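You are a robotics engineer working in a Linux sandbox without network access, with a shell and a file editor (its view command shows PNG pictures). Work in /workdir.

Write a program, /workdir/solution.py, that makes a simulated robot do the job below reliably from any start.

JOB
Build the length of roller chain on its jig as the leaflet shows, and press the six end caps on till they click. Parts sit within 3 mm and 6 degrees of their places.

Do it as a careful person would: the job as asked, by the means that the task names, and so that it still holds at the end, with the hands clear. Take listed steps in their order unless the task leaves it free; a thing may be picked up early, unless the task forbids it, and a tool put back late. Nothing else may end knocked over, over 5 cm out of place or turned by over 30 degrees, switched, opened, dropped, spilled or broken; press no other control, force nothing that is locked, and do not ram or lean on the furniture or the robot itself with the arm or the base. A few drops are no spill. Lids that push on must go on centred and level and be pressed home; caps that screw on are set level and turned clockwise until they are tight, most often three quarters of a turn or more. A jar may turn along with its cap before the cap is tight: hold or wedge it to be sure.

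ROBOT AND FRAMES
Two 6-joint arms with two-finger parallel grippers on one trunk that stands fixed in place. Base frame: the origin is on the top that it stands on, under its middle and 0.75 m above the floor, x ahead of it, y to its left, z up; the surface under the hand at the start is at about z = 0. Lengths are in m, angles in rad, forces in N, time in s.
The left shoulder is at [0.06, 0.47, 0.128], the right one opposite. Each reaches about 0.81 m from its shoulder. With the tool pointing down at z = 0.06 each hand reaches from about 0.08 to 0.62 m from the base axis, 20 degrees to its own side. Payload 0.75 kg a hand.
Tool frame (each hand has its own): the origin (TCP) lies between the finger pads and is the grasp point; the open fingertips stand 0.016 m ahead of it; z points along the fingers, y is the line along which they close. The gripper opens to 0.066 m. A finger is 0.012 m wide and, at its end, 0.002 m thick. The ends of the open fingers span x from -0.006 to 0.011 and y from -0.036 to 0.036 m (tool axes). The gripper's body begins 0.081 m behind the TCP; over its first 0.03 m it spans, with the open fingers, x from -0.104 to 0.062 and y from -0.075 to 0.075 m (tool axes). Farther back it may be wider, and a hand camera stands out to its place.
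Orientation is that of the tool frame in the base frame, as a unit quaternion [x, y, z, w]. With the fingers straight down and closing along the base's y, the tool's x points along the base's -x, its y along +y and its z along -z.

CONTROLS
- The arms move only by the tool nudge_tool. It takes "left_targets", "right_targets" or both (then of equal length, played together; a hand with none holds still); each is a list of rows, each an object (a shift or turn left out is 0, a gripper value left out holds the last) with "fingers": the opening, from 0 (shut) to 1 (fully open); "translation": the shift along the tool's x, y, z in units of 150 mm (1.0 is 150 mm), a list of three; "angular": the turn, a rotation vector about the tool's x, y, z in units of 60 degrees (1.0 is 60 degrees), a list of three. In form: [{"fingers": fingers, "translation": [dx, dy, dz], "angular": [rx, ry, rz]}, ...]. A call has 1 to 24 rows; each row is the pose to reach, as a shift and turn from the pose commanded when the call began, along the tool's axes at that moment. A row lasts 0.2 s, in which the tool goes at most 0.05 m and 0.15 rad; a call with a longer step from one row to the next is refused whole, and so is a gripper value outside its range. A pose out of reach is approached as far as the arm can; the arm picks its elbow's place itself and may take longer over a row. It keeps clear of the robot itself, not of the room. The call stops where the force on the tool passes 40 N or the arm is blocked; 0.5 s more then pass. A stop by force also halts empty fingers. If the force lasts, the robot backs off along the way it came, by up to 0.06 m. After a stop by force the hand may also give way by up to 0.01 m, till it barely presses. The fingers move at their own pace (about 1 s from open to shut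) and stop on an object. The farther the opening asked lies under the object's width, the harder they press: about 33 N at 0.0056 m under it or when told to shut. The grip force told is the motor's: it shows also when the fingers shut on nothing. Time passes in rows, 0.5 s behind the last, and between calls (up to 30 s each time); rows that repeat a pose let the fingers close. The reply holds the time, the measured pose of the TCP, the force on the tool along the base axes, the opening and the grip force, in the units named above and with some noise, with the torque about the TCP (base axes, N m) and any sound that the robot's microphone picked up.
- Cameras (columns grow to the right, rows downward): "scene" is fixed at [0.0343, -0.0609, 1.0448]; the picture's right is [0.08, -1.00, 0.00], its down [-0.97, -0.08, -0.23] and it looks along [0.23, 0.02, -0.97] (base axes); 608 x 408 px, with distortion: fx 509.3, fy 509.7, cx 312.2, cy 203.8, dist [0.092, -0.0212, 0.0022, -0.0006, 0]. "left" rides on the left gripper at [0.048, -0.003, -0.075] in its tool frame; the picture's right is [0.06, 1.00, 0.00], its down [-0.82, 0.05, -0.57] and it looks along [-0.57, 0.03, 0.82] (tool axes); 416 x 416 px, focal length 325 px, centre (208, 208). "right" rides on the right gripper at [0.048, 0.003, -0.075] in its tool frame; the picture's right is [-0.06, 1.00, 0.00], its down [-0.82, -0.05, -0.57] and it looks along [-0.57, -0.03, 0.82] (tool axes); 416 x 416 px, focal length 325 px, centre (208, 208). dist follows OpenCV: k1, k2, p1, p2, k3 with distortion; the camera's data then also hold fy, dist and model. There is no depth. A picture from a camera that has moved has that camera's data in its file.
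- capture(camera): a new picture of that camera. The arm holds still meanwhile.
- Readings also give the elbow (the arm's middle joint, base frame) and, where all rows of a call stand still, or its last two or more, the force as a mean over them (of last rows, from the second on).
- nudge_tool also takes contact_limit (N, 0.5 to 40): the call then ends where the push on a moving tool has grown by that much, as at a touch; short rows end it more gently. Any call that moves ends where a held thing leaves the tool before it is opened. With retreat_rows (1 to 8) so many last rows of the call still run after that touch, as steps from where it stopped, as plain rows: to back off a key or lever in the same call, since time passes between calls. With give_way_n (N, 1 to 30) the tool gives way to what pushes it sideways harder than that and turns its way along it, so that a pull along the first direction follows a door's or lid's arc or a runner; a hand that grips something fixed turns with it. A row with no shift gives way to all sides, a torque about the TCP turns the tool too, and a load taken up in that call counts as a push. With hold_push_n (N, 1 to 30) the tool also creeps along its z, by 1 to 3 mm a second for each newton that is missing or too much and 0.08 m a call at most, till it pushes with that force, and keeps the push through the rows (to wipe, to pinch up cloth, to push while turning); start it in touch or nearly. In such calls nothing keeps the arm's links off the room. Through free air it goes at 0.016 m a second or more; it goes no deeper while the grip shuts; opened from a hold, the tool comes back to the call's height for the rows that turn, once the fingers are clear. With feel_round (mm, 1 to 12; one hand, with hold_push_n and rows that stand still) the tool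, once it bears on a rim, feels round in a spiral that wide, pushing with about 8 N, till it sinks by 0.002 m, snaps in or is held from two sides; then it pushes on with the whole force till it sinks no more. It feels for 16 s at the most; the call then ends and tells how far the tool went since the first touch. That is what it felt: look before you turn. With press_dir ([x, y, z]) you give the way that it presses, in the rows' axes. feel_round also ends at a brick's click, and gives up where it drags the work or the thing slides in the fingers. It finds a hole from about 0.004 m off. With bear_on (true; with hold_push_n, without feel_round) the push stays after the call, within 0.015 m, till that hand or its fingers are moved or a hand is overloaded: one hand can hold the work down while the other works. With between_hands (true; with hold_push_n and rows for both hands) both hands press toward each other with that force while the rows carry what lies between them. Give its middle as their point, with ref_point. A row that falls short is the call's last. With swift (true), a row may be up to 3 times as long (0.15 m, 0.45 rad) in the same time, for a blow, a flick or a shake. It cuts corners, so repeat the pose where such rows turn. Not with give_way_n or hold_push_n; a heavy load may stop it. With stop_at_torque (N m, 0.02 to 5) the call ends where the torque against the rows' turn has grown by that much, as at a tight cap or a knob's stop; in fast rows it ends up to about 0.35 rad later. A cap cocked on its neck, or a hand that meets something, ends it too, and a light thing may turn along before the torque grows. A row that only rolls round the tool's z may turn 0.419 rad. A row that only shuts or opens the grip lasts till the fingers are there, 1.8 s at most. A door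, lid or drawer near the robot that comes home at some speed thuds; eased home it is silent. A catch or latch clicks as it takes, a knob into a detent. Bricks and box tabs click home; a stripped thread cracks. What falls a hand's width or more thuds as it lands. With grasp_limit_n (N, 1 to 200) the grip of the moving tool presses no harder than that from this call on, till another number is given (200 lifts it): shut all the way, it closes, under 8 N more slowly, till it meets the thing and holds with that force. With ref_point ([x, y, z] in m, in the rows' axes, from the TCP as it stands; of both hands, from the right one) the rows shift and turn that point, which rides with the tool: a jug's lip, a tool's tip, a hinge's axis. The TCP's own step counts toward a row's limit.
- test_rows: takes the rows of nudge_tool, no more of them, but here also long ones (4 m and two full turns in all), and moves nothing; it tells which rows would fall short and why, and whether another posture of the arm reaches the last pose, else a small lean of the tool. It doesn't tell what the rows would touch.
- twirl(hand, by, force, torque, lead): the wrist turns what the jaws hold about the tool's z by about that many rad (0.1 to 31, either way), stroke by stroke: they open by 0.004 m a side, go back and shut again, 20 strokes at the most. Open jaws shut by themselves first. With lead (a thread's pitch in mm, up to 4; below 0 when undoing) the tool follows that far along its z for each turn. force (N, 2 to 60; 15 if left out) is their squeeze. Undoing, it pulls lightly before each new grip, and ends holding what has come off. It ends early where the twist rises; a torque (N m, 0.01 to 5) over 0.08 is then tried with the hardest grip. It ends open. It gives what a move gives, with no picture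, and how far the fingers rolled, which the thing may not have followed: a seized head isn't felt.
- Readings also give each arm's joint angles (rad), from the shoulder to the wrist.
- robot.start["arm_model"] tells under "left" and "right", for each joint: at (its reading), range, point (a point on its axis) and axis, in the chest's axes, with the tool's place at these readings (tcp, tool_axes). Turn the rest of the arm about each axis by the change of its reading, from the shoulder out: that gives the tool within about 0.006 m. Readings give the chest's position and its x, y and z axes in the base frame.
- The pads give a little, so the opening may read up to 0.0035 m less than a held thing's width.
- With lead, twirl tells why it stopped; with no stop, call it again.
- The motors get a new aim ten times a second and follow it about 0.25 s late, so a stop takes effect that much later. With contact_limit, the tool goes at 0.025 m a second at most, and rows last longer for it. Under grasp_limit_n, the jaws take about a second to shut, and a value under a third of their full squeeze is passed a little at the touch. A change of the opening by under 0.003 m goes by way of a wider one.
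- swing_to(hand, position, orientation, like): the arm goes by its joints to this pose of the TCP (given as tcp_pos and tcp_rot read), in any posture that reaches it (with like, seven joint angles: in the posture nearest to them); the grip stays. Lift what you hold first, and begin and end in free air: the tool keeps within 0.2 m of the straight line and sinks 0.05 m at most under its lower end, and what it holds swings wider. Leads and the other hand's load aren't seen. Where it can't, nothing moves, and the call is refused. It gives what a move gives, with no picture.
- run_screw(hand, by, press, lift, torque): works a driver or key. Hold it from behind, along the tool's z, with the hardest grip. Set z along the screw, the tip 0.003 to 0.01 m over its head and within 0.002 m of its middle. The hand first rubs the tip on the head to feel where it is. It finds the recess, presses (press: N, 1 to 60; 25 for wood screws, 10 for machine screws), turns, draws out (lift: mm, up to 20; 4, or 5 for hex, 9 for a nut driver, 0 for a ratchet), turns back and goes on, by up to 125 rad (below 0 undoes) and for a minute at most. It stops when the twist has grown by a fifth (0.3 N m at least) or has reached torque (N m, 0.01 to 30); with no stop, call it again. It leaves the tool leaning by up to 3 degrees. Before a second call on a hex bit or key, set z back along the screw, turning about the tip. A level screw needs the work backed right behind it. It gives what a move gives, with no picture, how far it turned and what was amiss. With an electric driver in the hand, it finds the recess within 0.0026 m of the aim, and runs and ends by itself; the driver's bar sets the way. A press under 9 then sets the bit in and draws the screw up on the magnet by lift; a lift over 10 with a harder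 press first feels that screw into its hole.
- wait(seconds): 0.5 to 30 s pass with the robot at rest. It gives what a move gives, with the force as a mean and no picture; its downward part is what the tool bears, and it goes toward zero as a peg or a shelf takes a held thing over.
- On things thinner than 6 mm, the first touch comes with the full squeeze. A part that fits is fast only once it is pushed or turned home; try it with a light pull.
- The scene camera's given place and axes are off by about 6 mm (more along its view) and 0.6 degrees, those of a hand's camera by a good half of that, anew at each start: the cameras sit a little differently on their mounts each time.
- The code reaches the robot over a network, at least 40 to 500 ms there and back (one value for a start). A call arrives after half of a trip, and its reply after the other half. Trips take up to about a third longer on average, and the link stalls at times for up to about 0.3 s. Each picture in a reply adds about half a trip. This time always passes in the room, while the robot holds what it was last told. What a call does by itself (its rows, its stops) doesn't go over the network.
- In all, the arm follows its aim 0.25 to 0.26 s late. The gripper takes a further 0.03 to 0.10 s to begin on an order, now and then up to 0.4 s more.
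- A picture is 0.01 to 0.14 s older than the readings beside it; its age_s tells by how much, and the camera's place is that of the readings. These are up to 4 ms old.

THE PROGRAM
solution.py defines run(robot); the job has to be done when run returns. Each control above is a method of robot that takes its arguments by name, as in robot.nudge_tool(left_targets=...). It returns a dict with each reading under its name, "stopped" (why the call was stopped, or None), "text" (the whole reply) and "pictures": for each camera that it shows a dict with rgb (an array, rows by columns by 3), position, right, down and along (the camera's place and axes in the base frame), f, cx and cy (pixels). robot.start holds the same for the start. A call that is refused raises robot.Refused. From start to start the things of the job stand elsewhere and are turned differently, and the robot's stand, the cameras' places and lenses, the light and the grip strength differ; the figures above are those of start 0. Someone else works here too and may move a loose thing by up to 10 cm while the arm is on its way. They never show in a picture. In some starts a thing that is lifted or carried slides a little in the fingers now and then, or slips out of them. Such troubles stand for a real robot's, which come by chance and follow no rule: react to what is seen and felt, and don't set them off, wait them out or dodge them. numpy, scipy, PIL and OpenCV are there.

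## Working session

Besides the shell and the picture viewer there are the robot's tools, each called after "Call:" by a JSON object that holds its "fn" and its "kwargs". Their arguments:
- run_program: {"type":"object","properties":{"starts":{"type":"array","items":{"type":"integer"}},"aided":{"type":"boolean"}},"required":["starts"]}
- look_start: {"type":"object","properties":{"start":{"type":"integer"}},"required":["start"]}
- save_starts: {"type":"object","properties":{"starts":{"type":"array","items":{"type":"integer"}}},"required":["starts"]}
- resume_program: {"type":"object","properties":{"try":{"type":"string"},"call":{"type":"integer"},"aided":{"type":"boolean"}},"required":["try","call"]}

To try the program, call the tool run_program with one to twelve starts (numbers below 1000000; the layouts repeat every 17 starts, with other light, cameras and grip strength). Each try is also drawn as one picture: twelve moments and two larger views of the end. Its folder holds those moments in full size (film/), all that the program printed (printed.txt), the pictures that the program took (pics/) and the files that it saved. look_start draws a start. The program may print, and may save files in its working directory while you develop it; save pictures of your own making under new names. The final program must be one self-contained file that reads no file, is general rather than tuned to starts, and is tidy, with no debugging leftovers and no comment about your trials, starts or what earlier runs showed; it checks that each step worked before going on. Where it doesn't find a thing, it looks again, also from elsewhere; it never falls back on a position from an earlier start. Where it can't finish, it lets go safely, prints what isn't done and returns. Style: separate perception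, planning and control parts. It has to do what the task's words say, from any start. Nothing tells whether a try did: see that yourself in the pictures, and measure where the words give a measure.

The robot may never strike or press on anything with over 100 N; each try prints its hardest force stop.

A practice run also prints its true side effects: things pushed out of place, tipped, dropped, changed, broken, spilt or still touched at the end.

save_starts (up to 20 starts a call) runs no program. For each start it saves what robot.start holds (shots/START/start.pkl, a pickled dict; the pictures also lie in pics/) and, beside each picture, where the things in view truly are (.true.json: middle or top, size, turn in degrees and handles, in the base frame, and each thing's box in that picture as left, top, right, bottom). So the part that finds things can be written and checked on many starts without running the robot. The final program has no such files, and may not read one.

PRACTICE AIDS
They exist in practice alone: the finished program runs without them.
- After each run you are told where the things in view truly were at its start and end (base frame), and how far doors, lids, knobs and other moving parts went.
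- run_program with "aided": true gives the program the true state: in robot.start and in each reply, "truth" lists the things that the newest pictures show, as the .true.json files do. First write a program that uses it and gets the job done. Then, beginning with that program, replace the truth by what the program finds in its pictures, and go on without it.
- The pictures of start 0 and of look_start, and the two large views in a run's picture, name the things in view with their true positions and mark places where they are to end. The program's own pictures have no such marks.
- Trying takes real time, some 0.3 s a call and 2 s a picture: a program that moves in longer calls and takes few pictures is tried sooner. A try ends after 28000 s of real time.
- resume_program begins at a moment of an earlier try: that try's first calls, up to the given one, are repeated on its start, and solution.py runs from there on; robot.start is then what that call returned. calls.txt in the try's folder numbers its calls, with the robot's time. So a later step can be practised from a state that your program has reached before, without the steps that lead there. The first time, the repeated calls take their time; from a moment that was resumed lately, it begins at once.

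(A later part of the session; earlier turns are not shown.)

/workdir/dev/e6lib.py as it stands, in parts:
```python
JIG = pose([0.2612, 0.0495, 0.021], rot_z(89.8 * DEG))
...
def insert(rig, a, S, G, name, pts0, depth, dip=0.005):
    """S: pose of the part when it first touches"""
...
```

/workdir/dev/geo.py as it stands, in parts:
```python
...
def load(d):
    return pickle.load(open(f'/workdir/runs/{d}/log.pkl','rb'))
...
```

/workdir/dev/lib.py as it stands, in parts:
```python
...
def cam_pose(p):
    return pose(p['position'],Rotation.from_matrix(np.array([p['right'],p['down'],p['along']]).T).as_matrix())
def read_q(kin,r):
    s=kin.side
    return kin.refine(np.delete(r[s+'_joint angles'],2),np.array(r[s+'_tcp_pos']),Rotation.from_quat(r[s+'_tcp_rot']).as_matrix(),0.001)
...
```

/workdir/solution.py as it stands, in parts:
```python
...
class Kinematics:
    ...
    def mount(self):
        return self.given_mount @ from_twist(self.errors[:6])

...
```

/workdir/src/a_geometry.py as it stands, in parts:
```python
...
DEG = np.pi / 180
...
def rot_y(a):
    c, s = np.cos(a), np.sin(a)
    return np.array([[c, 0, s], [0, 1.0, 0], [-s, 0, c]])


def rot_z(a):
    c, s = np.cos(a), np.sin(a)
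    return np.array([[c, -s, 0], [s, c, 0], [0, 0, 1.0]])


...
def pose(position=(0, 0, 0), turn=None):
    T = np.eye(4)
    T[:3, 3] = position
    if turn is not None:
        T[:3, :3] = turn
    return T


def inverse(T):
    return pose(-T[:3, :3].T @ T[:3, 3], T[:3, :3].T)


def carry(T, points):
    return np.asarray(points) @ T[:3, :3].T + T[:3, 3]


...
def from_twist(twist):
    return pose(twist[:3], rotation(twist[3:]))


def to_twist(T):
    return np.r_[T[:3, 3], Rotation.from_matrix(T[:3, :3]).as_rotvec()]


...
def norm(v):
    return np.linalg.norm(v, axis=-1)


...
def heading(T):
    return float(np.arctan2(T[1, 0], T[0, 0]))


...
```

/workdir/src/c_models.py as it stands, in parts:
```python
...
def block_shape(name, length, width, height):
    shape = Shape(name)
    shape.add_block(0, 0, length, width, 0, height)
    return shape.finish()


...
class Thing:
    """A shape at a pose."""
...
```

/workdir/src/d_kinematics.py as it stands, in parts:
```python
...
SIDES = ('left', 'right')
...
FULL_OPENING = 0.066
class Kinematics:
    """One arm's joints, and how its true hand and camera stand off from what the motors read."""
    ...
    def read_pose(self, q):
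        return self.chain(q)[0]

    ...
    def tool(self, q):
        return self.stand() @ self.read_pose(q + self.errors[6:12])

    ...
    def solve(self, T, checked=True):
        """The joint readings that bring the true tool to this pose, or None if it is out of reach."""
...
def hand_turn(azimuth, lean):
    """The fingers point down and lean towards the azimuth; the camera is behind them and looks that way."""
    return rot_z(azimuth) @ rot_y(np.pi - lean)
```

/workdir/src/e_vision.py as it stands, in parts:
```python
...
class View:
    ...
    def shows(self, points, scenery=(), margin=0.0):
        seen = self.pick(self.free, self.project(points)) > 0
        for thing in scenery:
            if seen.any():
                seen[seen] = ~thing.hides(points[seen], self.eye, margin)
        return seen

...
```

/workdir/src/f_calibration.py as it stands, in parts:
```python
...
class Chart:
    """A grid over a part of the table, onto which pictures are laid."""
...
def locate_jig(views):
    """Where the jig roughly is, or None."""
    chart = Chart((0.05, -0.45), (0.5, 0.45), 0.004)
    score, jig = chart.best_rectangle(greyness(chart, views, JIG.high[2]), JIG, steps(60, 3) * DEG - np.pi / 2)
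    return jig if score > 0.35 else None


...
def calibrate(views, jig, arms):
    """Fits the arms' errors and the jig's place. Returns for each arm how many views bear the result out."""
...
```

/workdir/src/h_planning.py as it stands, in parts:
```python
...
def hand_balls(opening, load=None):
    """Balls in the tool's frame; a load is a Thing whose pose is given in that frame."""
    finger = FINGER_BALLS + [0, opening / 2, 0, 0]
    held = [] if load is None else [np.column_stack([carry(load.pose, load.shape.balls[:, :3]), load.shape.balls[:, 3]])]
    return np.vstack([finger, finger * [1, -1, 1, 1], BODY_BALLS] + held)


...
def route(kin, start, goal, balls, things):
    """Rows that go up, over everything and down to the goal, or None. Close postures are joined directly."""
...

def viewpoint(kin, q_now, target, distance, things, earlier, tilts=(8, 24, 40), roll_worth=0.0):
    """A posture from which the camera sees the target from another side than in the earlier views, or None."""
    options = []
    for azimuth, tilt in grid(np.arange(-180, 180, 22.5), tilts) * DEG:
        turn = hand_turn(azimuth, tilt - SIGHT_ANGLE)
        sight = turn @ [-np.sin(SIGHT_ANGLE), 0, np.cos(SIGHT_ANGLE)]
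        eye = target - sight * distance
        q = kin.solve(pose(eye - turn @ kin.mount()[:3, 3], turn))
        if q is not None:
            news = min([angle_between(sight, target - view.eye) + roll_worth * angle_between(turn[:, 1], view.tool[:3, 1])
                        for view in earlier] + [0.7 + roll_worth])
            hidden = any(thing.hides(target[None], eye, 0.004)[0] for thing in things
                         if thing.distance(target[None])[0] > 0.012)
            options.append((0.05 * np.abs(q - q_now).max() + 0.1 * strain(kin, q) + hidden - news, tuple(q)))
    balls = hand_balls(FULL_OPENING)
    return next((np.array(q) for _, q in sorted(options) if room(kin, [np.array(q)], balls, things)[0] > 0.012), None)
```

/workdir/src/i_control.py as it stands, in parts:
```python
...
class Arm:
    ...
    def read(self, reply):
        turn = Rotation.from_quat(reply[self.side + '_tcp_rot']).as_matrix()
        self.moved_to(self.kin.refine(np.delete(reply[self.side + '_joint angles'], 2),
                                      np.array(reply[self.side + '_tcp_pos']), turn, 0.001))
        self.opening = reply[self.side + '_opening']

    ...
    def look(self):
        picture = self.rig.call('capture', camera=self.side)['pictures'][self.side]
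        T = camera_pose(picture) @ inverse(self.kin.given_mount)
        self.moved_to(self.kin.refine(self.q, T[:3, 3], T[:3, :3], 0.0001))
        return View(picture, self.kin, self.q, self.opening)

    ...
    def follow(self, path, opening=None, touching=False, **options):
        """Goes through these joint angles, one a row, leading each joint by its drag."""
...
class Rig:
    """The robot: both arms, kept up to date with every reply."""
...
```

```bash
cd /workdir; cat > dev/devwrap.py <<'E'


# ---- development logging (not part of the final program) ----
import pickle as _pickle, time as _time, traceback as _traceback
_run = run


class _Logged:
    def __init__(self, robot):
        self._robot, self.start, self.Refused = robot, robot.start, robot.Refused
        self._file, self.count = open('log.pkl', 'wb'), 0
        self._put('start', {}, robot.start)
        globals()['DEV'] = self

    def _put(self, name, arguments, reply):
        reply = dict(reply)
        reply['pictures'] = {k: dict(p, rgb=cv2.imencode('.png', np.asarray(p['rgb'], np.uint8))[1].tobytes())
                             for k, p in reply.get('pictures', {}).items()}
        if reply.get('truth'): self.truth = reply['truth']
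        _pickle.dump((name, arguments, reply), self._file); self._file.flush()

    def __getattr__(self, name):
        def call(**arguments):
            reply = getattr(self._robot, name)(**arguments)
            self.count += 1
            self._put(name, arguments, reply)
            if reply.get('stopped') or 'out of reach' in reply['text']:
                print('   !! #%d' % self.count, reply.get('stopped'), [l for l in reply['text'].split('\n') if 'out of reach' in l])
            if reply.get('heard'): print('   heard #%d' % self.count, reply['heard'])
            return reply
        return call


def run(robot):
    np.set_printoptions(suppress=True, linewidth=200, precision=1)
    t0, c0 = _time.time(), _time.process_time()
    logged = _Logged(robot)
    try: _run(logged)
    finally: print('calls %d real %.0f cpu %.0f' % (logged.count, _time.time() - t0, _time.process_time() - c0))
E
cat > dev/s1.py <<'E'


PARKED = np.array([0.29, 0.45, 0.3])
UNSEEN = [Thing(block_shape('things', 700, 1400, 148), pose([0.3, 0, 0])),
          Thing(block_shape('leaflet', 300, 640, 340), pose([0.41, 0, 0], rot_y(12 * DEG)) @ pose([0.15, 0, 0])),
          Thing(block_shape('wall', 1500, 200, 1000), pose([0.3, 0.72, 0]))]


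def travel(arm, q, things):
    path = route(arm.kin, arm.q, q, hand_balls(FULL_OPENING), things)
    if path is None:
        print('no route', arm.side, arm.q, q)
        return False
    return arm.follow(path, FULL_OPENING)


def park(arm, things):
    return travel(arm, arm.kin.solve(pose(PARKED * [1, -arm.kin.sign, 1], hand_turn(0, 0))), things)


def look_at(arm, target, distance, views, things, **options):
    earlier = [v for v in views if v.shows(target[None])[0] and norm(v.eye - target) < 0.42
               and (v.kin is arm.kin or not options)]
    q = viewpoint(arm.kin, arm.q, target, distance, things, earlier, **options)
    if q is None:
        print('no viewpoint', arm.side, target)
    elif travel(arm, q, things):
        views.append(arm.look())


def run(robot):
    rig = Rig(robot)
    views = []
    for arm in rig.arms:
        park(arm, UNSEEN)
    rig.call('capture', camera='scene')
    for arm in rig.arms:
        for row, y in enumerate((0.52, 0.37, 0.22, 0.07)):
            for x in (0.42, 0.28, 0.13 if y < 0.45 else 0.2)[::1 - 2 * (row % 2)]:
                look_at(arm, np.array([x, -arm.kin.sign * y, 0]), 0.32, views, UNSEEN)
        park(arm, UNSEEN)
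    jig = locate_jig(views)
    print('jig', jig.pose[:3, 3] * 1000, heading(jig.pose) / DEG)
    for arm in rig.arms:
        for i in range(10):
            look_at(arm, carry(jig.pose, [(0, 0.03, -0.03)[i % 3], 0, 0.02]), (0.29, 0.34)[i % 2], views, UNSEEN,
                    tilts=(5, 20, 35, 48), roll_worth=0.5)
        park(arm, UNSEEN)
    print(calibrate(views, jig, [arm.kin for arm in rig.arms]), jig.pose[:3, 3] * 1000, heading(jig.pose) / DEG)
    for arm in rig.arms:
        print(arm.kin.errors * 1000)
E
cat > dev/fake.py <<'E'
"""A kinematic stand-in for the robot, to test motion code offline."""
from lib import *
class Fake:
    class Refused(Exception): pass
    def __init__(s,n):
        s.start=pickle.load(open(f'/workdir/shots/{n}/start.pkl','rb')); s.k={x:Kinematics(x) for x in SIDES}; s.q={x:read_q(s.k[x],s.start) for x in SIDES}
        s.m={x:inverse(s.k[x].read_pose(s.q[x]))@cam_pose(s.start['pictures'][x]) for x in SIDES}; s.rows=0; s.calls=0; s.trace=[]
    def nudge_tool(s,**kw):
        s.calls+=1
        for x in SIDES:
            T0=s.k[x].read_pose(s.q[x]); P=T0
            for r in kw.get(x+'_targets',[]):
                T=T0@from_twist(np.r_[np.array(r['translation'])*0.15,np.array(r['angular'])*np.pi/3]); d=to_twist(inverse(P)@T); P=T; s.rows+=1
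                assert norm(d[:3])<0.05 and norm(d[3:])<0.15,d
                s.q[x]=s.k[x].solve(T,False); s.trace.append((x,T[:3,3]))
        r=dict(stopped=None,text='')
        for x in SIDES:
            T=s.k[x].read_pose(s.q[x]); r[x+'_tcp_pos']=T[:3,3]; r[x+'_tcp_rot']=Rotation.from_matrix(T[:3,:3]).as_quat(); r[x+'_joint angles']=np.insert(s.q[x],2,0); r[x+'_opening']=0.066
        return r
    def capture(s,camera):
        if camera=='scene': return dict(stopped=None,text='')
        C=s.k[camera].read_pose(s.q[camera])@s.m[camera]
        return dict(stopped=None,text='',pictures={camera:dict(s.start['pictures'][camera],position=C[:3,3],right=C[:3,0],down=C[:3,1],along=C[:3,2])})
E
cat > dev/t3.py <<'E'
from fake import *
import lib
exec(open('s1.py').read(),lib.__dict__)
ALL=[]
def lj(views):
    ALL.extend(views)
    return Thing(JIG,pose([0.28,float(sys.argv[2]),0],rot_z(-np.pi/2)))
lib.locate_jig=lj
def cal(views,jig,arms):
    for v in views:
        z=v.tool[:3,2]; print(v.kin.side,v.tool[:3,3]*1000,'az %.0f lean %.0f'%(np.arctan2(-v.tool[0,1],v.tool[1,1])/DEG,np.arcsin(v.tool[2,0])/-DEG),v.q)
    ch=Chart((-0.05,-0.7),(0.65,0.7),0.002)
    n=sum(np.isfinite(l)*(norm(ch.places-v.eye)<0.42) for l,v in zip(ch.lay(views,[v.free for v in views],0),views))
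    im=cv2.applyColorMap((np.clip(n,0,6)*42).astype(np.uint8),cv2.COLORMAP_JET)[::-1,::-1]; cv2.imwrite('/tmp/a.png',im)
lib.calibrate=cal
f=Fake(int(sys.argv[1])); t=time.time(); lib.run(f); print(f.rows,f.calls,time.time()-t,min(p[2] for _,p in f.trace))
E
cd dev; python3 t3.py 0 0.13
```

```text
jig [280. 130.   0.] -90.0
no viewpoint right [0.28 0.16 0.02]
no viewpoint right [0.28 0.16 0.02]
left [338.62 488.35 210.67] az 23 lean -5 [-0.08 -0.21  1.86  0.02  1.57  0.31]
left [146.72 467.58 181.82] az 22 lean 12 [ 0.38 -1.11  2.47 -0.15  1.62  0.75]
left [263.72 456.5  216.63] az 135 lean -4 [ 0.02 -0.55  2.12  0.05  1.52  2.38]
left [ 72.03 239.39 178.92] az 67 lean 13 [ 1.59 -0.27  2.04 -0.08  1.58  2.77]
left [223.48 240.22 179.25] az 68 lean 12 [ 1.07 -0.15  1.92 -0.16  1.52  2.27]
left [362.77 240.13 178.99] az 68 lean 12 [ 0.75  0.13  1.59 -0.2   1.51  1.95]
left [314.56 120.03 179.52] az 45 lean 12 [ 1.04  0.29  1.36 -0.2   1.55  1.82]
left [135.34 224.23 184.44] az -0 lean 12 [ 1.44 -0.36  2.1  -0.21  1.37  1.47]
left [ 41.12 220.37 217.45] az 0 lean -4 [ 1.59 -0.36  1.98  0.07  1.52  1.59]
left [ -1.38 128.12 179.46] az -23 lean 12 [ 1.87 -0.04  1.8  -0.22  1.38  1.52]
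left [138.42  74.28 179.25] az 0 lean 12 [ 1.48  0.14  1.56 -0.21  1.43  1.51]
left [366.93 205.65 178.79] az -67 lean 12 [ 0.66  0.05  1.69  0.11  1.23 -0.55]
right [ 338.58 -488.86  210.55] az -23 lean -5 [-0.08 -0.21  1.86  0.02  1.57  0.31]
right [ 146.61 -468.    181.41] az -22 lean 13 [ 0.38 -1.12  2.47 -0.15  1.62  0.74]
right [ 263.84 -456.    216.48] az -135 lean -4 [ 0.02 -0.55  2.12  0.05  1.52  2.38]
right [ 125.97 -283.73  214.32] az -90 lean -4 [ 1.21 -0.58  2.15  0.02  1.51  2.78]
right [ 223.29 -239.15  178.31] az -68 lean 13 [ 1.07 -0.14  1.92 -0.16  1.52  2.27]
right [ 362.62 -239.33  178.89] az -68 lean 12 [ 0.75  0.13  1.58 -0.2   1.51  1.95]
right [ 314.75 -119.41  179.83] az -45 lean 12 [ 1.04  0.29  1.35 -0.2   1.55  1.83]
right [ 135.75 -222.85  180.52] az 0 lean 12 [ 1.44 -0.34  2.1  -0.22  1.37  1.48]
right [  41.08 -221.51  221.08] az -0 lean -4 [ 1.59 -0.38  1.98  0.07  1.52  1.59]
right [  -1.16 -127.81  176.85] az 22 lean 12 [ 1.87 -0.03  1.8  -0.22  1.38  1.52]
right [138.3  -74.14 177.73] az -0 lean 12 [ 1.48  0.15  1.57 -0.21  1.42  1.51]
right [ 367.28 -205.59  178.24] az 67 lean 12 [ 0.66  0.05  1.69  0.11  1.23 -0.54]
left [290.37 130.18 222.14] az -158 lean -23 [ 1.17  0.14  1.46 -0.4   1.53 -1.57]
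left [273.03  88.42 275.53] az 68 lean -23 [0.9  0.12 1.32 0.35 1.49 2.1 ]
left [272.65 166.41 218.6 ] az -23 lean -23 [0.87 0.28 1.28 0.19 1.94 0.51]
left [181.04 231.57 230.64] az -45 lean 7 [ 1.13 -0.38  1.95 -0.04  1.46  0.34]
left [199.72  23.9  183.5 ] az 45 lean 7 [ 1.31  0.44  1.1  -0.11  1.67  2.09]
left [378.53 257.49 231.68] az -135 lean 7 [ 0.53  0.1   1.44  0.12  1.63 -1.82]
left [337.56 101.14 209.92] az 157 lean -8 [ 0.96  0.27  1.27 -0.08  1.48 -2.58]
left [313.17 174.24 264.52] az -112 lean -8 [ 0.92  0.15  1.26 -0.12  1.79 -1.06]
left [280.33 271.26 188.49] az -90 lean 7 [ 0.67 -0.24  1.97  0.1   1.34 -0.92]
left [205.23  98.7  256.55] az 22 lean -8 [1.13 0.15 1.29 0.14 1.71 1.53]
right [239.08  28.19 185.1 ] az 68 lean 6 [ 1.23  0.55  0.91 -0.01  1.57  0.04]
right [352.54 -69.08 199.23] az 112 lean 21 [ 0.81  0.36  1.21  0.33  1.42 -1.18]
right [151.83  -1.36 196.44] az 45 lean 20 [ 1.47  0.22  1.44 -0.23  1.22  0.73]
right [283.98  -9.88 182.98] az 90 lean 6 [ 1.1   0.49  1.03  0.06  1.53 -0.47]
right [210.89  -9.86 197.81] az 68 lean 21 [ 1.27  0.19  1.47 -0.04  1.13  0.1 ]
right [203.95  53.56 187.85] az 45 lean 7 [ 1.33  0.64  0.76 -0.06  1.64  0.53]
right [282.84 -85.   196.48] az 90 lean 20 [ 0.96  0.1   1.59  0.22  1.17 -0.67]
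right [282.65 -50.08 192.12] az 90 lean 20 [ 1.01  0.2   1.47  0.2   1.19 -0.61]
None [280. 130.   0.] -90.0
[0. 0. 0. 0. 0. 0. 0. 0. 0. 0. 0. 0. 0. 0. 0. 0. 0. 0.]
[0. 0. 0. 0. 0. 0. 0. 0. 0. 0. 0. 0. 0. 0. 0. 0. 0. 0.]
641 51 3.840503454208374 0.17685329202004965
```

View /tmp/a.png

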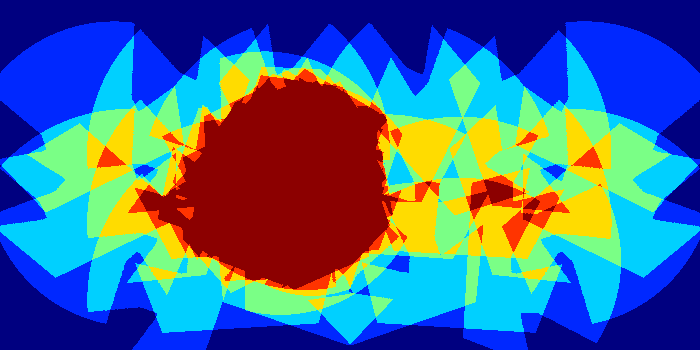

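```bash
cd /workdir; python3 - <<'E'
p='/workdir/src/h_planning.py'; s=open(p).read()
s=s.replace("def viewpoint(kin, q_now, target, distance, things, earlier, tilts=(8, 24, 40), roll_worth=0.0):","def viewpoint(kin, q_now, target, height, things, earlier, tilts=(8, 22, 36), roll_worth=0.0):")
s=s.replace('''"""A posture from which the camera sees the target from another side than in the earlier views, or None."""''','''"""A posture with the hand at this height, from which the camera sees the target from another side than in
    the earlier views, or None."""''')
s=s.replace('''        eye = target - sight * distance
        q = kin.solve(pose(eye - turn @ kin.mount()[:3, 3], turn))''','''        to_eye = turn @ kin.mount()[:3, 3]
        eye = target + sight * (height + to_eye[2] - target[2]) / sight[2]
        q = kin.solve(pose(eye - to_eye, turn))''')
open(p,'w').write(s)
p='/workdir/dev/s1.py'; s=open(p).read()
s=s.replace("1400, 148","1400, 165").replace("0.32, views","0.205, views").replace("(0.29, 0.34)[i % 2]","(0.205, 0.205, 0.25)[i % 3]").replace("(0, 0.03, -0.03)[i % 3]","(0.02, -0.02)[i % 2]")
s=s.replace("(0.52, 0.37, 0.22, 0.07)","(0.54, 0.42, 0.3, 0.18, 0.06)").replace("(0.42, 0.28, 0.13 if y < 0.45 else 0.2)","(0.45, 0.3, 0.15 if y < 0.35 else 0.21)")
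open(p,'w').write(s)
E
cd dev; python3 t3.py 3 -0.09 | cut -c1-70 | awk 'NR%2==0'; cd ..; cat src/*.py dev/s1.py dev/devwrap.py > solution.py
```

```text
left [382.73 514.66 203.18] az 23 lean -6 [-0.15 -0.04  1.7   0.03  1.
left [341.71 485.07 204.87] az 158 lean 8 [-0.01 -0.17  1.84 -0.05  1.
left [245.93 289.86 205.03] az 67 lean 8 [ 0.87 -0.28  1.95 -0.13  1.5
left [452.15 440.75 204.43] az -90 lean 8 [ 0.    0.11  1.51  0.14  1.
left [150.15 439.68 203.98] az -90 lean 8 [ 0.02 -0.94  2.35  0.14  1.
left [170.81 236.5  205.4 ] az -23 lean 8 [ 1.21 -0.4   2.05 -0.1   1.
left [320.43 112.69 203.79] az -23 lean 8 [ 0.97  0.2   1.39 -0.07  1.
left [ 51.2  163.42 206.65] az -45 lean 8 [ 1.67 -0.23  1.9  -0.11  1.
right [ 277.42 -533.03  206.58] az -22 lean -20 [-0.31 -0.21  1.91  0.
right [ 113.28 -522.72  206.89] az 45 lean 8 [-1.13 -0.97  2.35  0.13 
right [ 348.21 -323.03  201.14] az -45 lean 8 [ 0.56 -0.13  1.81 -0.14
right [ 228.06 -274.14  206.19] az -22 lean -6 [ 0.79 -0.31  1.97  0.1
right [  21.01 -125.19  204.15] az -22 lean 8 [ 1.75  0.01  1.65 -0.12
right [ 320.79 -131.76  207.58] az -23 lean 8 [ 0.98  0.21  1.38 -0.14
right [ 201.7  -160.92  205.15] az 45 lean 8 [ 1.17 -0.15  1.82 -0.06 
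left [281.77  82.05 202.07] az -90 lean 20 [ 0.96  0.11  1.56  0.22  1
left [108.31  65.87 251.41] az -45 lean 20 [ 1.57 -0.01  1.55 -0.25  1
left [195.63 -26.12 202.04] az -45 lean 7 [ 1.33  0.5   0.94 -0.06  1.
left [233.94   3.08 204.45] az -68 lean 7 [ 1.22  0.42  1.07 -0.    1.
left [108.33  66.32 251.08] az -45 lean 20 [ 1.57 -0.02  1.55 -0.25  1
right [ 327.95 -219.57  199.92] az 113 lean 7 [ 0.69  0.01  1.65  0.12
right [ 267.85 -113.23  253.69] az -0 lean -23 [0.89 0.35 1.05 0.34 1.
right [ 284.3  -118.63  204.3 ] az 90 lean -23 [ 1.09  0.45  1.06 -0.2
right [ 206.27 -291.52  204.93] az 67 lean 20 [ 0.76 -0.65  2.25  0.15
right [280.51 -96.69 249.11] az -90 lean -23 [0.93 0.03 1.52 0.25 1.28
None [280. -90.   0.] -90.0
[0. 0. 0. 0. 0. 0. 0. 0. 0. 0. 0. 0. 0. 0. 0. 0. 0. 0.]
```

View /tmp/a.png

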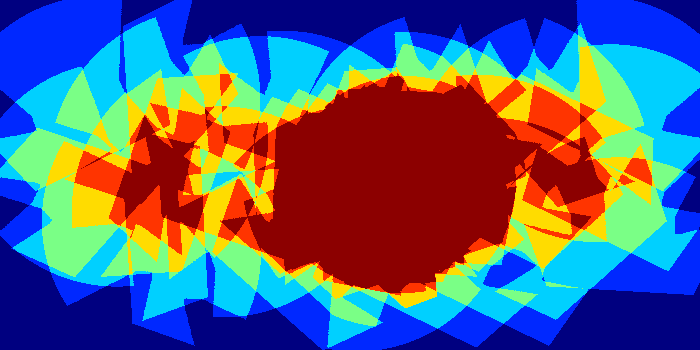

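```bash
cd /workdir; sed -i 's/norm(v.eye - target) < 0.42/norm(v.eye - target) < (0.55 if options else 0.42)/' dev/s1.py; cat src/*.py dev/s1.py dev/devwrap.py > solution.py
```

```text
(no output)
```

Call:
{"fn": "run_program", "kwargs": {"starts": [102,103,104,105,106,107,108,109,110], "aided": true}}

```text
start 102: the program ran to its end; ended at 171 s after 90 calls; force stops 0; side effects: none; picture: runs/015_start102/film.png
truly, at the start (base frame, m): pin link middle [0.425, 0.288, 0.073], turned -9.0 degrees; outer plate middle [0.132, 0.271, 0.025], turned -78.0 degrees; pin link middle [0.433, 0.144, 0.073], turned 50.0 degrees; outer plate middle [0.146, 0.202, 0.025], turned -78.0 degrees; pin link middle [0.374, -0.101, 0.073], turned 12.0 degrees; outer plate middle [0.161, 0.134, 0.025], turned -78.0 degrees; inner link middle [0.216, 0.083, 0.008], turned 177.0 degrees; inner link middle [0.323, -0.176, 0.007], turned -31.0 degrees; conveyor roller middle [0.273, -0.332, 0.07], turned -75.0 degrees; conveyor roller middle [0.29, -0.395, 0.07], turned -75.0 degrees; conveyor roller middle [0.307, -0.457, 0.07], turned -75.0 degrees; conveyor roller middle [0.331, -0.316, 0.07], turned -75.0 degrees; conveyor roller middle [0.348, -0.379, 0.07], turned -75.0 degrees; conveyor roller middle [0.365, -0.442, 0.07], turned -75.0 degrees; end cap middle [0.175, -0.358, 0.023], turned -75.0 degrees; end cap middle [0.192, -0.421, 0.023], turned -75.0 degrees
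truly, at the end (base frame, m): pin link middle [0.425, 0.288, 0.073], turned -9.0 degrees; outer plate middle [0.132, 0.271, 0.025], turned -78.0 degrees; pin link middle [0.433, 0.144, 0.073], turned 50.0 degrees; outer plate middle [0.146, 0.202, 0.025], turned -78.0 degrees; pin link middle [0.374, -0.101, 0.073], turned 12.0 degrees; outer plate middle [0.161, 0.134, 0.025], turned -78.0 degrees; inner link middle [0.216, 0.083, 0.008], turned 177.0 degrees; inner link middle [0.323, -0.176, 0.007], turned -31.0 degrees; conveyor roller middle [0.273, -0.332, 0.07], turned -75.0 degrees; conveyor roller middle [0.29, -0.395, 0.07], turned -75.0 degrees; conveyor roller middle [0.307, -0.457, 0.07], turned -75.0 degrees; conveyor roller middle [0.331, -0.316, 0.07], turned -75.0 degrees; conveyor roller middle [0.348, -0.379, 0.07], turned -75.0 degrees; conveyor roller middle [0.365, -0.442, 0.07], turned -75.0 degrees; end cap middle [0.175, -0.358, 0.023], turned -75.0 degrees; end cap middle [0.192, -0.421, 0.023], turned -75.0 degrees
jig [ 470. -270.    0.] -90.0
no viewpoint left [ 0.5 -0.3  0. ]
no viewpoint left [ 0.5 -0.2  0. ]
no viewpoint left [ 0.5 -0.3  0. ]
no viewpoint left [ 0.5 -0.2  0. ]
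no viewpoint left [ 0.5 -0.3  0. ]
no viewpoint left [ 0.5 -0.2  0. ]
no viewpoint left [ 0.5 -0.3  0. ]
no viewpoint left [ 0.5 -0.2  0. ]
no viewpoint left [ 0.5 -0.3  0. ]
no viewpoint left [ 0.5 -0.2  0. ]
[0, 0] [ 470.6 -270.3    0. ] -90.57234246398434
[0. 0. 0. 0. 0. 0. 0. 0. 0. 0. 0. 0. 0. 0. 0. 0. 0. 0.]
[ 1.8 -0.5 -0.2 -3.3 -3.7 -2.8  0.3 -4.8  2.3  0.1 -3.   6.4  0.   0.   0.4 -4.1  3.4  0.1]
calls 90 real 154 cpu 11

start 103: the program ran to its end; ended at 216 s after 112 calls; force stops 0; side effects: none; picture: runs/015_start103/film.png
truly, at the start (base frame, m): outer plate middle [0.214, 0.228, 0.025], turned -89.0 degrees; pin link middle [0.392, 0.167, 0.073], turned 76.0 degrees; outer plate middle [0.215, 0.158, 0.025], turned -89.0 degrees; pin link middle [0.18, 0.353, 0.073], turned -97.0 degrees; outer plate middle [0.215, 0.088, 0.025], turned -89.0 degrees; inner link middle [0.384, -0.073, 0.007], turned -138.0 degrees; inner link middle [0.122, 0.012, 0.007], turned -137.0 degrees; conveyor roller middle [0.33, -0.3, 0.07], turned -89.0 degrees; conveyor roller middle [0.331, -0.365, 0.07], turned -89.0 degrees; conveyor roller middle [0.332, -0.43, 0.07], turned -89.0 degrees; conveyor roller middle [0.39, -0.3, 0.07], turned -89.0 degrees; conveyor roller middle [0.391, -0.365, 0.07], turned -89.0 degrees; conveyor roller middle [0.392, -0.43, 0.07], turned -89.0 degrees; end cap middle [0.228, -0.302, 0.023], turned -89.0 degrees; end cap middle [0.229, -0.367, 0.023], turned -89.0 degrees; end cap middle [0.23, -0.432, 0.023], turned -89.0 degrees
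truly, at the end (base frame, m): pin link middle [0.249, 0.333, 0.073], turned -91.0 degrees; outer plate middle [0.214, 0.228, 0.025], turned -89.0 degrees; pin link middle [0.392, 0.167, 0.073], turned 76.0 degrees; outer plate middle [0.215, 0.158, 0.025], turned -89.0 degrees; pin link middle [0.18, 0.353, 0.073], turned -97.0 degrees; outer plate middle [0.215, 0.088, 0.025], turned -89.0 degrees; inner link middle [0.384, -0.073, 0.007], turned -138.0 degrees; inner link middle [0.122, 0.012, 0.007], turned -137.0 degrees; conveyor roller middle [0.33, -0.3, 0.07], turned -89.0 degrees; conveyor roller middle [0.331, -0.365, 0.07], turned -89.0 degrees; conveyor roller middle [0.332, -0.43, 0.07], turned -89.0 degrees; conveyor roller middle [0.39, -0.3, 0.07], turned -89.0 degrees; conveyor roller middle [0.391, -0.365, 0.07], turned -89.0 degrees; conveyor roller middle [0.392, -0.43, 0.07], turned -89.0 degrees; end cap middle [0.228, -0.302, 0.023], turned -89.0 degrees; end cap middle [0.229, -0.367, 0.023], turned -89.0 degrees
jig [470.   6.   0.] -90.0
[0, 0] [468.3   6.9   0. ] -90.66179221656351
[-0.1  1.   1.1 -0.6 -1.2 -0.8 -0.   3.4 -3.8  2.3  5.7 -1.6  0.2  0.5 -0.2  0.1  1.9  0. ]
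[ 0.2 -0.7 -2.4 -1.  -2.  -0.9  4.3 -6.   9.8  3.1 -6.3 10.7 -0.2 -0.5  0.4 -1.3 -2.9  1.2]
calls 112 real 192 cpu 15

start 104: the program ran to its end; ended at 184 s after 111 calls; force stops 0; side effects: none; picture: runs/015_start104/film.png
truly, at the start (base frame, m): pin link middle [0.502, 0.122, 0.006], turned 71.0 degrees; outer plate middle [0.241, 0.233, 0.025], turned -89.0 degrees; pin link middle [0.35, -0.1, 0.073], turned 19.0 degrees; outer plate middle [0.242, 0.163, 0.025], turned -89.0 degrees; pin link middle [0.16, 0.291, 0.073], turned 51.0 degrees; outer plate middle [0.242, 0.093, 0.025], turned -89.0 degrees; inner link middle [0.368, 0.327, 0.007], turned -13.0 degrees; conveyor roller middle [0.338, -0.359, 0.07], turned -108.0 degrees; conveyor roller middle [0.317, -0.42, 0.07], turned -108.0 degrees; conveyor roller middle [0.296, -0.482, 0.07], turned -108.0 degrees; conveyor roller middle [0.394, -0.378, 0.07], turned -108.0 degrees; conveyor roller middle [0.374, -0.439, 0.07], turned -108.0 degrees; conveyor roller middle [0.353, -0.501, 0.07], turned -108.0 degrees; end cap middle [0.22, -0.388, 0.023], turned -108.0 degrees; end cap middle [0.2, -0.45, 0.023], turned -108.0 degrees; end cap middle [0.285, -0.341, 0.023], turned -108.0 degrees
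truly, at the end (base frame, m): pin link middle [0.502, 0.122, 0.006], turned 71.0 degrees; outer plate middle [0.241, 0.233, 0.025], turned -89.0 degrees; pin link middle [0.35, -0.1, 0.073], turned 19.0 degrees; outer plate middle [0.242, 0.163, 0.025], turned -89.0 degrees; pin link middle [0.16, 0.291, 0.073], turned 51.0 degrees; outer plate middle [0.242, 0.093, 0.025], turned -89.0 degrees; inner link middle [0.368, 0.327, 0.007], turned -13.0 degrees; conveyor roller middle [0.338, -0.359, 0.07], turned -108.0 degrees; conveyor roller middle [0.317, -0.42, 0.07], turned -108.0 degrees; conveyor roller middle [0.296, -0.482, 0.07], turned -108.0 degrees; conveyor roller middle [0.394, -0.378, 0.07], turned -108.0 degrees; conveyor roller middle [0.374, -0.439, 0.07], turned -108.0 degrees; conveyor roller middle [0.353, -0.501, 0.07], turned -108.0 degrees; end cap middle [0.229, -0.247, 0.007], turned 37.0 degrees; end cap middle [0.22, -0.388, 0.023], turned -108.0 degrees; end cap middle [0.2, -0.45, 0.023], turned -108.0 degrees
jig [470. -74.   0.] -90.0
[0, 0] [465.1 -75.9   0. ] -89.89682262239796
[-2.7  0.6 -0.3  0.8 -3.8 -2.7  0.8  5.7 -7.8  4.4  5.5 13.5  0.5 -1.3 -0.3  2.4  0.  -0.2]
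[-0.1  0.2 -1.9 -3.6 -1.3  0.7 11.3  5.3  8.7 -5.9 -1.6 32.8 -0.3  1.3  0.9  1.2 -4.3  3.2]
calls 111 real 160 cpu 13

start 105: the program ran to its end; ended at 239 s after 116 calls; force stops 0; side effects: none; picture: runs/015_start105/film.png
truly, at the start (base frame, m): pin link middle [0.425, 0.119, 0.073], turned -102.0 degrees; outer plate middle [0.206, 0.273, 0.025], turned -82.0 degrees; pin link middle [0.106, 0.31, 0.073], turned -20.0 degrees; outer plate middle [0.217, 0.204, 0.025], turned -82.0 degrees; pin link middle [0.127, -0.093, 0.073], turned -119.0 degrees; outer plate middle [0.227, 0.135, 0.025], turned -82.0 degrees; inner link middle [0.168, 0.213, 0.007], turned -67.0 degrees; inner link middle [0.39, -0.174, 0.007], turned -60.0 degrees; conveyor roller middle [0.313, -0.333, 0.07], turned -82.0 degrees; conveyor roller middle [0.323, -0.398, 0.07], turned -82.0 degrees; conveyor roller middle [0.332, -0.462, 0.07], turned -82.0 degrees; conveyor roller middle [0.373, -0.325, 0.07], turned -82.0 degrees; conveyor roller middle [0.382, -0.389, 0.07], turned -82.0 degrees; conveyor roller middle [0.392, -0.453, 0.07], turned -82.0 degrees; end cap middle [0.212, -0.348, 0.023], turned -82.0 degrees; end cap middle [0.222, -0.412, 0.023], turned -82.0 degrees
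truly, at the end (base frame, m): pin link middle [0.425, 0.119, 0.073], turned -102.0 degrees; outer plate middle [0.206, 0.273, 0.025], turned -82.0 degrees; pin link middle [0.106, 0.31, 0.073], turned -20.0 degrees; outer plate middle [0.217, 0.204, 0.025], turned -82.0 degrees; pin link middle [0.127, -0.093, 0.073], turned -119.0 degrees; outer plate middle [0.227, 0.135, 0.025], turned -82.0 degrees; inner link middle [0.168, 0.213, 0.007], turned -67.0 degrees; inner link middle [0.39, -0.174, 0.007], turned -60.0 degrees; conveyor roller middle [0.313, -0.333, 0.07], turned -82.0 degrees; conveyor roller middle [0.323, -0.398, 0.07], turned -82.0 degrees; conveyor roller middle [0.332, -0.462, 0.07], turned -82.0 degrees; conveyor roller middle [0.373, -0.325, 0.07], turned -82.0 degrees; conveyor roller middle [0.382, -0.389, 0.07], turned -82.0 degrees; conveyor roller middle [0.392, -0.453, 0.07], turned -82.0 degrees; end cap middle [0.212, -0.348, 0.023], turned -82.0 degrees; end cap middle [0.222, -0.412, 0.023], turned -82.0 degrees
jig [262. -82.   0.] -93.0
[10, 14] [ 256.9 -101.1    0. ] -90.15312007298706
[ -2.3   0.3   5.   -0.4   5.4   5.9  -1.3   3.4  -5.3   9.8  21.3 -32.2   0.3  -0.5   1.   -0.3  -0.4   0.4]
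[ -3.1  -1.2   1.6   3.    0.1   3.    6.6  -6.3  -1.6 -36.4  28.1  45.8  -0.2   0.9   0.4  -7.5   3.7   1.9]
calls 116 real 197 cpu 15

start 106: the program ran to its end; ended at 275 s after 119 calls; force stops 0; side effects: none; picture: runs/015_start106/film.png
truly, at the start (base frame, m): pin link middle [0.406, 0.344, 0.073], turned 3.0 degrees; outer plate middle [0.215, 0.424, 0.025], turned -92.0 degrees; pin link middle [0.071, 0.202, 0.073], turned -37.0 degrees; outer plate middle [0.213, 0.354, 0.025], turned -92.0 degrees; pin link middle [0.163, 0.147, 0.073], turned 139.0 degrees; outer plate middle [0.21, 0.284, 0.025], turned -92.0 degrees; inner link middle [0.379, 0.132, 0.007], turned 159.0 degrees; conveyor roller middle [0.256, -0.144, 0.07], turned -105.0 degrees; conveyor roller middle [0.239, -0.207, 0.07], turned -105.0 degrees; conveyor roller middle [0.222, -0.27, 0.07], turned -105.0 degrees; conveyor roller middle [0.314, -0.16, 0.07], turned -105.0 degrees; conveyor roller middle [0.297, -0.223, 0.07], turned -105.0 degrees; conveyor roller middle [0.28, -0.285, 0.07], turned -105.0 degrees; end cap middle [0.158, -0.117, 0.023], turned -105.0 degrees; end cap middle [0.141, -0.18, 0.023], turned -105.0 degrees; end cap middle [0.124, -0.243, 0.023], turned -105.0 degrees
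truly, at the end (base frame, m): pin link middle [0.406, 0.344, 0.073], turned 3.0 degrees; outer plate middle [0.215, 0.424, 0.025], turned -92.0 degrees; pin link middle [0.071, 0.202, 0.073], turned -37.0 degrees; outer plate middle [0.213, 0.354, 0.025], turned -92.0 degrees; pin link middle [0.163, 0.147, 0.073], turned 139.0 degrees; outer plate middle [0.21, 0.284, 0.025], turned -92.0 degrees; inner link middle [0.379, 0.132, 0.007], turned 159.0 degrees; inner link middle [0.436, 0.416, 0.007], turned -118.0 degrees; conveyor roller middle [0.256, -0.144, 0.07], turned -105.0 degrees; conveyor roller middle [0.239, -0.207, 0.07], turned -105.0 degrees; conveyor roller middle [0.222, -0.27, 0.07], turned -105.0 degrees; conveyor roller middle [0.314, -0.16, 0.07], turned -105.0 degrees; conveyor roller middle [0.297, -0.223, 0.07], turned -105.0 degrees; conveyor roller middle [0.28, -0.285, 0.07], turned -105.0 degrees; end cap middle [0.158, -0.117, 0.023], turned -105.0 degrees; end cap middle [0.141, -0.18, 0.023], turned -105.0 degrees
jig [262. 102.   0.] -90.0
[14, 10] [260.1  98.2   0. ] -90.00722242970845
[-1.4 -0.1  6.2  1.1  1.5  1.5 -5.5 -9.1  4.5 19.  -1.4 -4.   0.5 -0.7  0.8 -1.1  5.1  1.6]
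[ -1.5  -2.8  -8.6   0.7  -3.7  -3.7   7.   -8.2  -7.4 -30.9  12.2 -31.7  -0.5   0.8  -2.7  -3.6   2.5   2. ]
calls 119 real 210 cpu 15

start 107: the program ran to its end; ended at 201 s after 112 calls; force stops 0; side effects: none; picture: runs/015_start107/film.png
truly, at the start (base frame, m): pin link middle [0.382, 0.288, 0.073], turned -90.0 degrees; outer plate middle [0.207, 0.227, 0.025], turned -95.0 degrees; pin link middle [0.391, -0.038, 0.073], turned 57.0 degrees; outer plate middle [0.201, 0.157, 0.025], turned -95.0 degrees; pin link middle [0.096, 0.067, 0.073], turned -100.0 degrees; outer plate middle [0.195, 0.088, 0.025], turned -95.0 degrees; inner link middle [0.292, 0.326, 0.007], turned 78.0 degrees; inner link middle [0.163, 0.278, 0.007], turned 117.0 degrees; conveyor roller middle [0.295, -0.282, 0.07], turned -92.0 degrees; conveyor roller middle [0.292, -0.347, 0.07], turned -92.0 degrees; conveyor roller middle [0.29, -0.412, 0.07], turned -92.0 degrees; conveyor roller middle [0.355, -0.284, 0.07], turned -92.0 degrees; conveyor roller middle [0.352, -0.349, 0.07], turned -92.0 degrees; conveyor roller middle [0.35, -0.414, 0.07], turned -92.0 degrees; end cap middle [0.205, -0.23, 0.007], turned 50.0 degrees; end cap middle [0.19, -0.343, 0.023], turned -92.0 degrees
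truly, at the end (base frame, m): pin link middle [0.382, 0.288, 0.073], turned -90.0 degrees; outer plate middle [0.207, 0.227, 0.025], turned -95.0 degrees; pin link middle [0.391, -0.038, 0.073], turned 57.0 degrees; outer plate middle [0.201, 0.157, 0.025], turned -95.0 degrees; pin link middle [0.096, 0.067, 0.073], turned -100.0 degrees; outer plate middle [0.195, 0.088, 0.025], turned -95.0 degrees; inner link middle [0.292, 0.326, 0.007], turned 78.0 degrees; inner link middle [0.163, 0.278, 0.007], turned 117.0 degrees; conveyor roller middle [0.295, -0.282, 0.07], turned -92.0 degrees; conveyor roller middle [0.292, -0.347, 0.07], turned -92.0 degrees; conveyor roller middle [0.29, -0.412, 0.07], turned -92.0 degrees; conveyor roller middle [0.355, -0.284, 0.07], turned -92.0 degrees; conveyor roller middle [0.352, -0.349, 0.07], turned -92.0 degrees; conveyor roller middle [0.35, -0.414, 0.07], turned -92.0 degrees; end cap middle [0.205, -0.23, 0.007], turned 50.0 degrees; end cap middle [0.19, -0.343, 0.023], turned -92.0 degrees
jig [470.  14.   0.] -90.0
[0, 0] [470.1  24.1   0. ] -89.2442742404279
[ 2.  -1.8 -5.7  1.3  2.2  0.5 -5.  -0.5 -4.2 -0.3 12.9 12.1  0.5 -0.4 -0.9  0.6 -1.1  1.4]
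[  1.6  -0.    3.2  -0.5   1.6   0.    3.8   1.1  -1.2  -1.1 -12.3 -14.6  -0.5   0.1  -0.2  -1.8  -1.4   1.1]
calls 112 real 181 cpu 18

start 108: the program ran to its end; ended at 195 s after 110 calls; force stops 0; side effects: none; picture: runs/015_start108/film.png
truly, at the start (base frame, m): pin link middle [0.45, 0.284, 0.073], turned 22.0 degrees; pin link middle [0.103, 0.225, 0.073], turned -126.0 degrees; outer plate middle [0.217, 0.23, 0.025], turned -90.0 degrees; pin link middle [0.394, -0.103, 0.073], turned 129.0 degrees; outer plate middle [0.217, 0.16, 0.025], turned -90.0 degrees; inner link middle [0.225, 0.084, 0.007], turned -150.0 degrees; inner link middle [0.152, 0.311, 0.007], turned 33.0 degrees; conveyor roller middle [0.292, -0.25, 0.07], turned -101.0 degrees; conveyor roller middle [0.28, -0.314, 0.07], turned -101.0 degrees; conveyor roller middle [0.267, -0.378, 0.07], turned -101.0 degrees; conveyor roller middle [0.351, -0.262, 0.07], turned -101.0 degrees; conveyor roller middle [0.338, -0.325, 0.07], turned -101.0 degrees; conveyor roller middle [0.326, -0.389, 0.07], turned -101.0 degrees; end cap middle [0.191, -0.231, 0.023], turned -101.0 degrees; end cap middle [0.179, -0.295, 0.023], turned -101.0 degrees; end cap middle [0.167, -0.359, 0.023], turned -101.0 degrees
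truly, at the end (base frame, m): pin link middle [0.45, 0.284, 0.073], turned 22.0 degrees; outer plate middle [0.217, 0.3, 0.025], turned -90.0 degrees; pin link middle [0.103, 0.225, 0.073], turned -126.0 degrees; outer plate middle [0.217, 0.23, 0.025], turned -90.0 degrees; pin link middle [0.394, -0.103, 0.073], turned 129.0 degrees; outer plate middle [0.217, 0.16, 0.025], turned -90.0 degrees; inner link middle [0.225, 0.084, 0.007], turned -150.0 degrees; inner link middle [0.152, 0.311, 0.007], turned 33.0 degrees; conveyor roller middle [0.292, -0.25, 0.07], turned -101.0 degrees; conveyor roller middle [0.28, -0.314, 0.07], turned -101.0 degrees; conveyor roller middle [0.267, -0.378, 0.07], turned -101.0 degrees; conveyor roller middle [0.351, -0.262, 0.07], turned -101.0 degrees; conveyor roller middle [0.338, -0.325, 0.07], turned -101.0 degrees; conveyor roller middle [0.326, -0.389, 0.07], turned -101.0 degrees; end cap middle [0.191, -0.231, 0.023], turned -101.0 degrees; end cap middle [0.179, -0.295, 0.023], turned -101.0 degrees
jig [470. -42.   0.] -90.0
[0, 0] [469.9 -47.2   0. ] -90.49188582528168
[  1.3   0.1   5.8   0.3   1.5   1.4   3.1 -11.7   5.7   3.9  -0.3 -11.8  -0.2   0.2  -0.6  -1.6   0.3  -0.9]
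[-0.7 -0.2 -6.   1.3 -0.2  0.9  0.2  5.9 -7.5 -2.4  7.6 18.6  0.2 -0.   0.5 -3.6 -1.2  0.1]
calls 110 real 182 cpu 16

start 109: the program ran to its end; ended at 207 s after 115 calls; force stops 0; side effects: none; picture: runs/015_start109/film.png
truly, at the start (base frame, m): pin link middle [0.295, 0.124, 0.073], turned 126.0 degrees; outer plate middle [0.161, 0.362, 0.025], turned -77.0 degrees; pin link middle [0.397, 0.005, 0.073], turned -59.0 degrees; outer plate middle [0.177, 0.293, 0.025], turned -77.0 degrees; pin link middle [0.389, 0.163, 0.073], turned 57.0 degrees; outer plate middle [0.193, 0.225, 0.025], turned -77.0 degrees; inner link middle [0.399, 0.289, 0.007], turned -143.0 degrees; inner link middle [0.226, 0.371, 0.023], turned -136.0 degrees; conveyor roller middle [0.277, -0.226, 0.07], turned -92.0 degrees; conveyor roller middle [0.275, -0.291, 0.07], turned -92.0 degrees; conveyor roller middle [0.273, -0.356, 0.07], turned -92.0 degrees; conveyor roller middle [0.337, -0.228, 0.07], turned -92.0 degrees; conveyor roller middle [0.335, -0.293, 0.07], turned -92.0 degrees; conveyor roller middle [0.333, -0.358, 0.07], turned -92.0 degrees; end cap middle [0.175, -0.223, 0.023], turned -92.0 degrees; end cap middle [0.173, -0.288, 0.023], turned -92.0 degrees
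truly, at the end (base frame, m): pin link middle [0.295, 0.124, 0.073], turned 126.0 degrees; outer plate middle [0.161, 0.362, 0.025], turned -77.0 degrees; pin link middle [0.397, 0.005, 0.073], turned -59.0 degrees; outer plate middle [0.177, 0.293, 0.025], turned -77.0 degrees; pin link middle [0.389, 0.163, 0.073], turned 57.0 degrees; outer plate middle [0.193, 0.225, 0.025], turned -77.0 degrees; inner link middle [0.399, 0.289, 0.007], turned -143.0 degrees; inner link middle [0.226, 0.371, 0.023], turned -136.0 degrees; conveyor roller middle [0.277, -0.226, 0.07], turned -92.0 degrees; conveyor roller middle [0.275, -0.291, 0.07], turned -92.0 degrees; conveyor roller middle [0.273, -0.356, 0.07], turned -92.0 degrees; conveyor roller middle [0.337, -0.228, 0.07], turned -92.0 degrees; conveyor roller middle [0.335, -0.293, 0.07], turned -92.0 degrees; conveyor roller middle [0.333, -0.358, 0.07], turned -92.0 degrees; end cap middle [0.175, -0.223, 0.023], turned -92.0 degrees; end cap middle [0.173, -0.288, 0.023], turned -92.0 degrees
jig [ 470. -114.    0.] -90.0
[0, 0] [ 470.4 -111.9    0. ] -89.99943454248563
[-0.5  0.9 -0.4 -2.9 -1.6 -0.9 -5.1  1.9  8.8  1.5 -5.7 -2.6  0.4  0.3  0.3 -1.8  2.3  1.5]
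[ 0.8 -2.4  4.2 -1.2 -3.6 -2.6  4.1  3.3 -6.7 -2.1  2.6  1.4 -0.4 -0.3 -0.4  5.   1.2  1.2]
calls 115 real 187 cpu 15

start 110: the program ran to its end; ended at 270 s after 115 calls; force stops 0; side effects: none; picture: runs/015_start110/film.png
truly, at the start (base frame, m): pin link middle [0.187, 0.262, 0.073], turned 42.0 degrees; outer plate middle [0.216, 0.493, 0.025], turned -88.0 degrees; pin link middle [0.231, 0.48, 0.031], turned -83.0 degrees; outer plate middle [0.224, 0.422, 0.025], turned -88.0 degrees; pin link middle [0.154, 0.148, 0.073], turned 53.0 degrees; outer plate middle [0.226, 0.352, 0.025], turned -88.0 degrees; inner link middle [0.283, 0.356, 0.023], turned 19.0 degrees; inner link middle [0.407, 0.206, 0.007], turned 120.0 degrees; conveyor roller middle [0.219, -0.122, 0.07], turned -100.0 degrees; conveyor roller middle [0.207, -0.186, 0.07], turned -100.0 degrees; conveyor roller middle [0.196, -0.25, 0.07], turned -100.0 degrees; conveyor roller middle [0.278, -0.133, 0.07], turned -100.0 degrees; conveyor roller middle [0.266, -0.197, 0.07], turned -100.0 degrees; conveyor roller middle [0.255, -0.261, 0.07], turned -100.0 degrees; end cap middle [0.119, -0.104, 0.023], turned -100.0 degrees; end cap middle [0.107, -0.168, 0.023], turned -100.0 degrees
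truly, at the end (base frame, m): pin link middle [0.187, 0.262, 0.073], turned 42.0 degrees; outer plate middle [0.216, 0.493, 0.025], turned -88.0 degrees; pin link middle [0.231, 0.48, 0.031], turned -83.0 degrees; outer plate middle [0.224, 0.422, 0.025], turned -88.0 degrees; pin link middle [0.154, 0.148, 0.073], turned 53.0 degrees; outer plate middle [0.226, 0.352, 0.025], turned -88.0 degrees; inner link middle [0.283, 0.356, 0.023], turned 19.0 degrees; inner link middle [0.407, 0.206, 0.007], turned 120.0 degrees; conveyor roller middle [0.219, -0.122, 0.07], turned -100.0 degrees; conveyor roller middle [0.207, -0.186, 0.07], turned -100.0 degrees; conveyor roller middle [0.196, -0.25, 0.07], turned -100.0 degrees; conveyor roller middle [0.278, -0.133, 0.07], turned -100.0 degrees; conveyor roller middle [0.266, -0.197, 0.07], turned -100.0 degrees; conveyor roller middle [0.255, -0.261, 0.07], turned -100.0 degrees; end cap middle [0.119, -0.104, 0.023], turned -100.0 degrees; end cap middle [0.107, -0.168, 0.023], turned -100.0 degrees
jig [258. 118.   0.] -90.0
[13, 10] [259.  101.1   0. ] -89.99037308523593
[-1.  -0.7 -6.8 -3.2  3.9  1.1 -0.9 10.  -5.4  3.3 12.9 38.7 -0.4  0.3  0.5 -1.7 -6.9  0.2]
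[ -1.7  -1.8  -2.8   2.5  -1.4  -2.7  -8.3  -5.7  -2.6  36.   10.8 -43.7   0.4   0.1  -0.5  -0.7   1.7  -2.4]
calls 115 real 205 cpu 16
```

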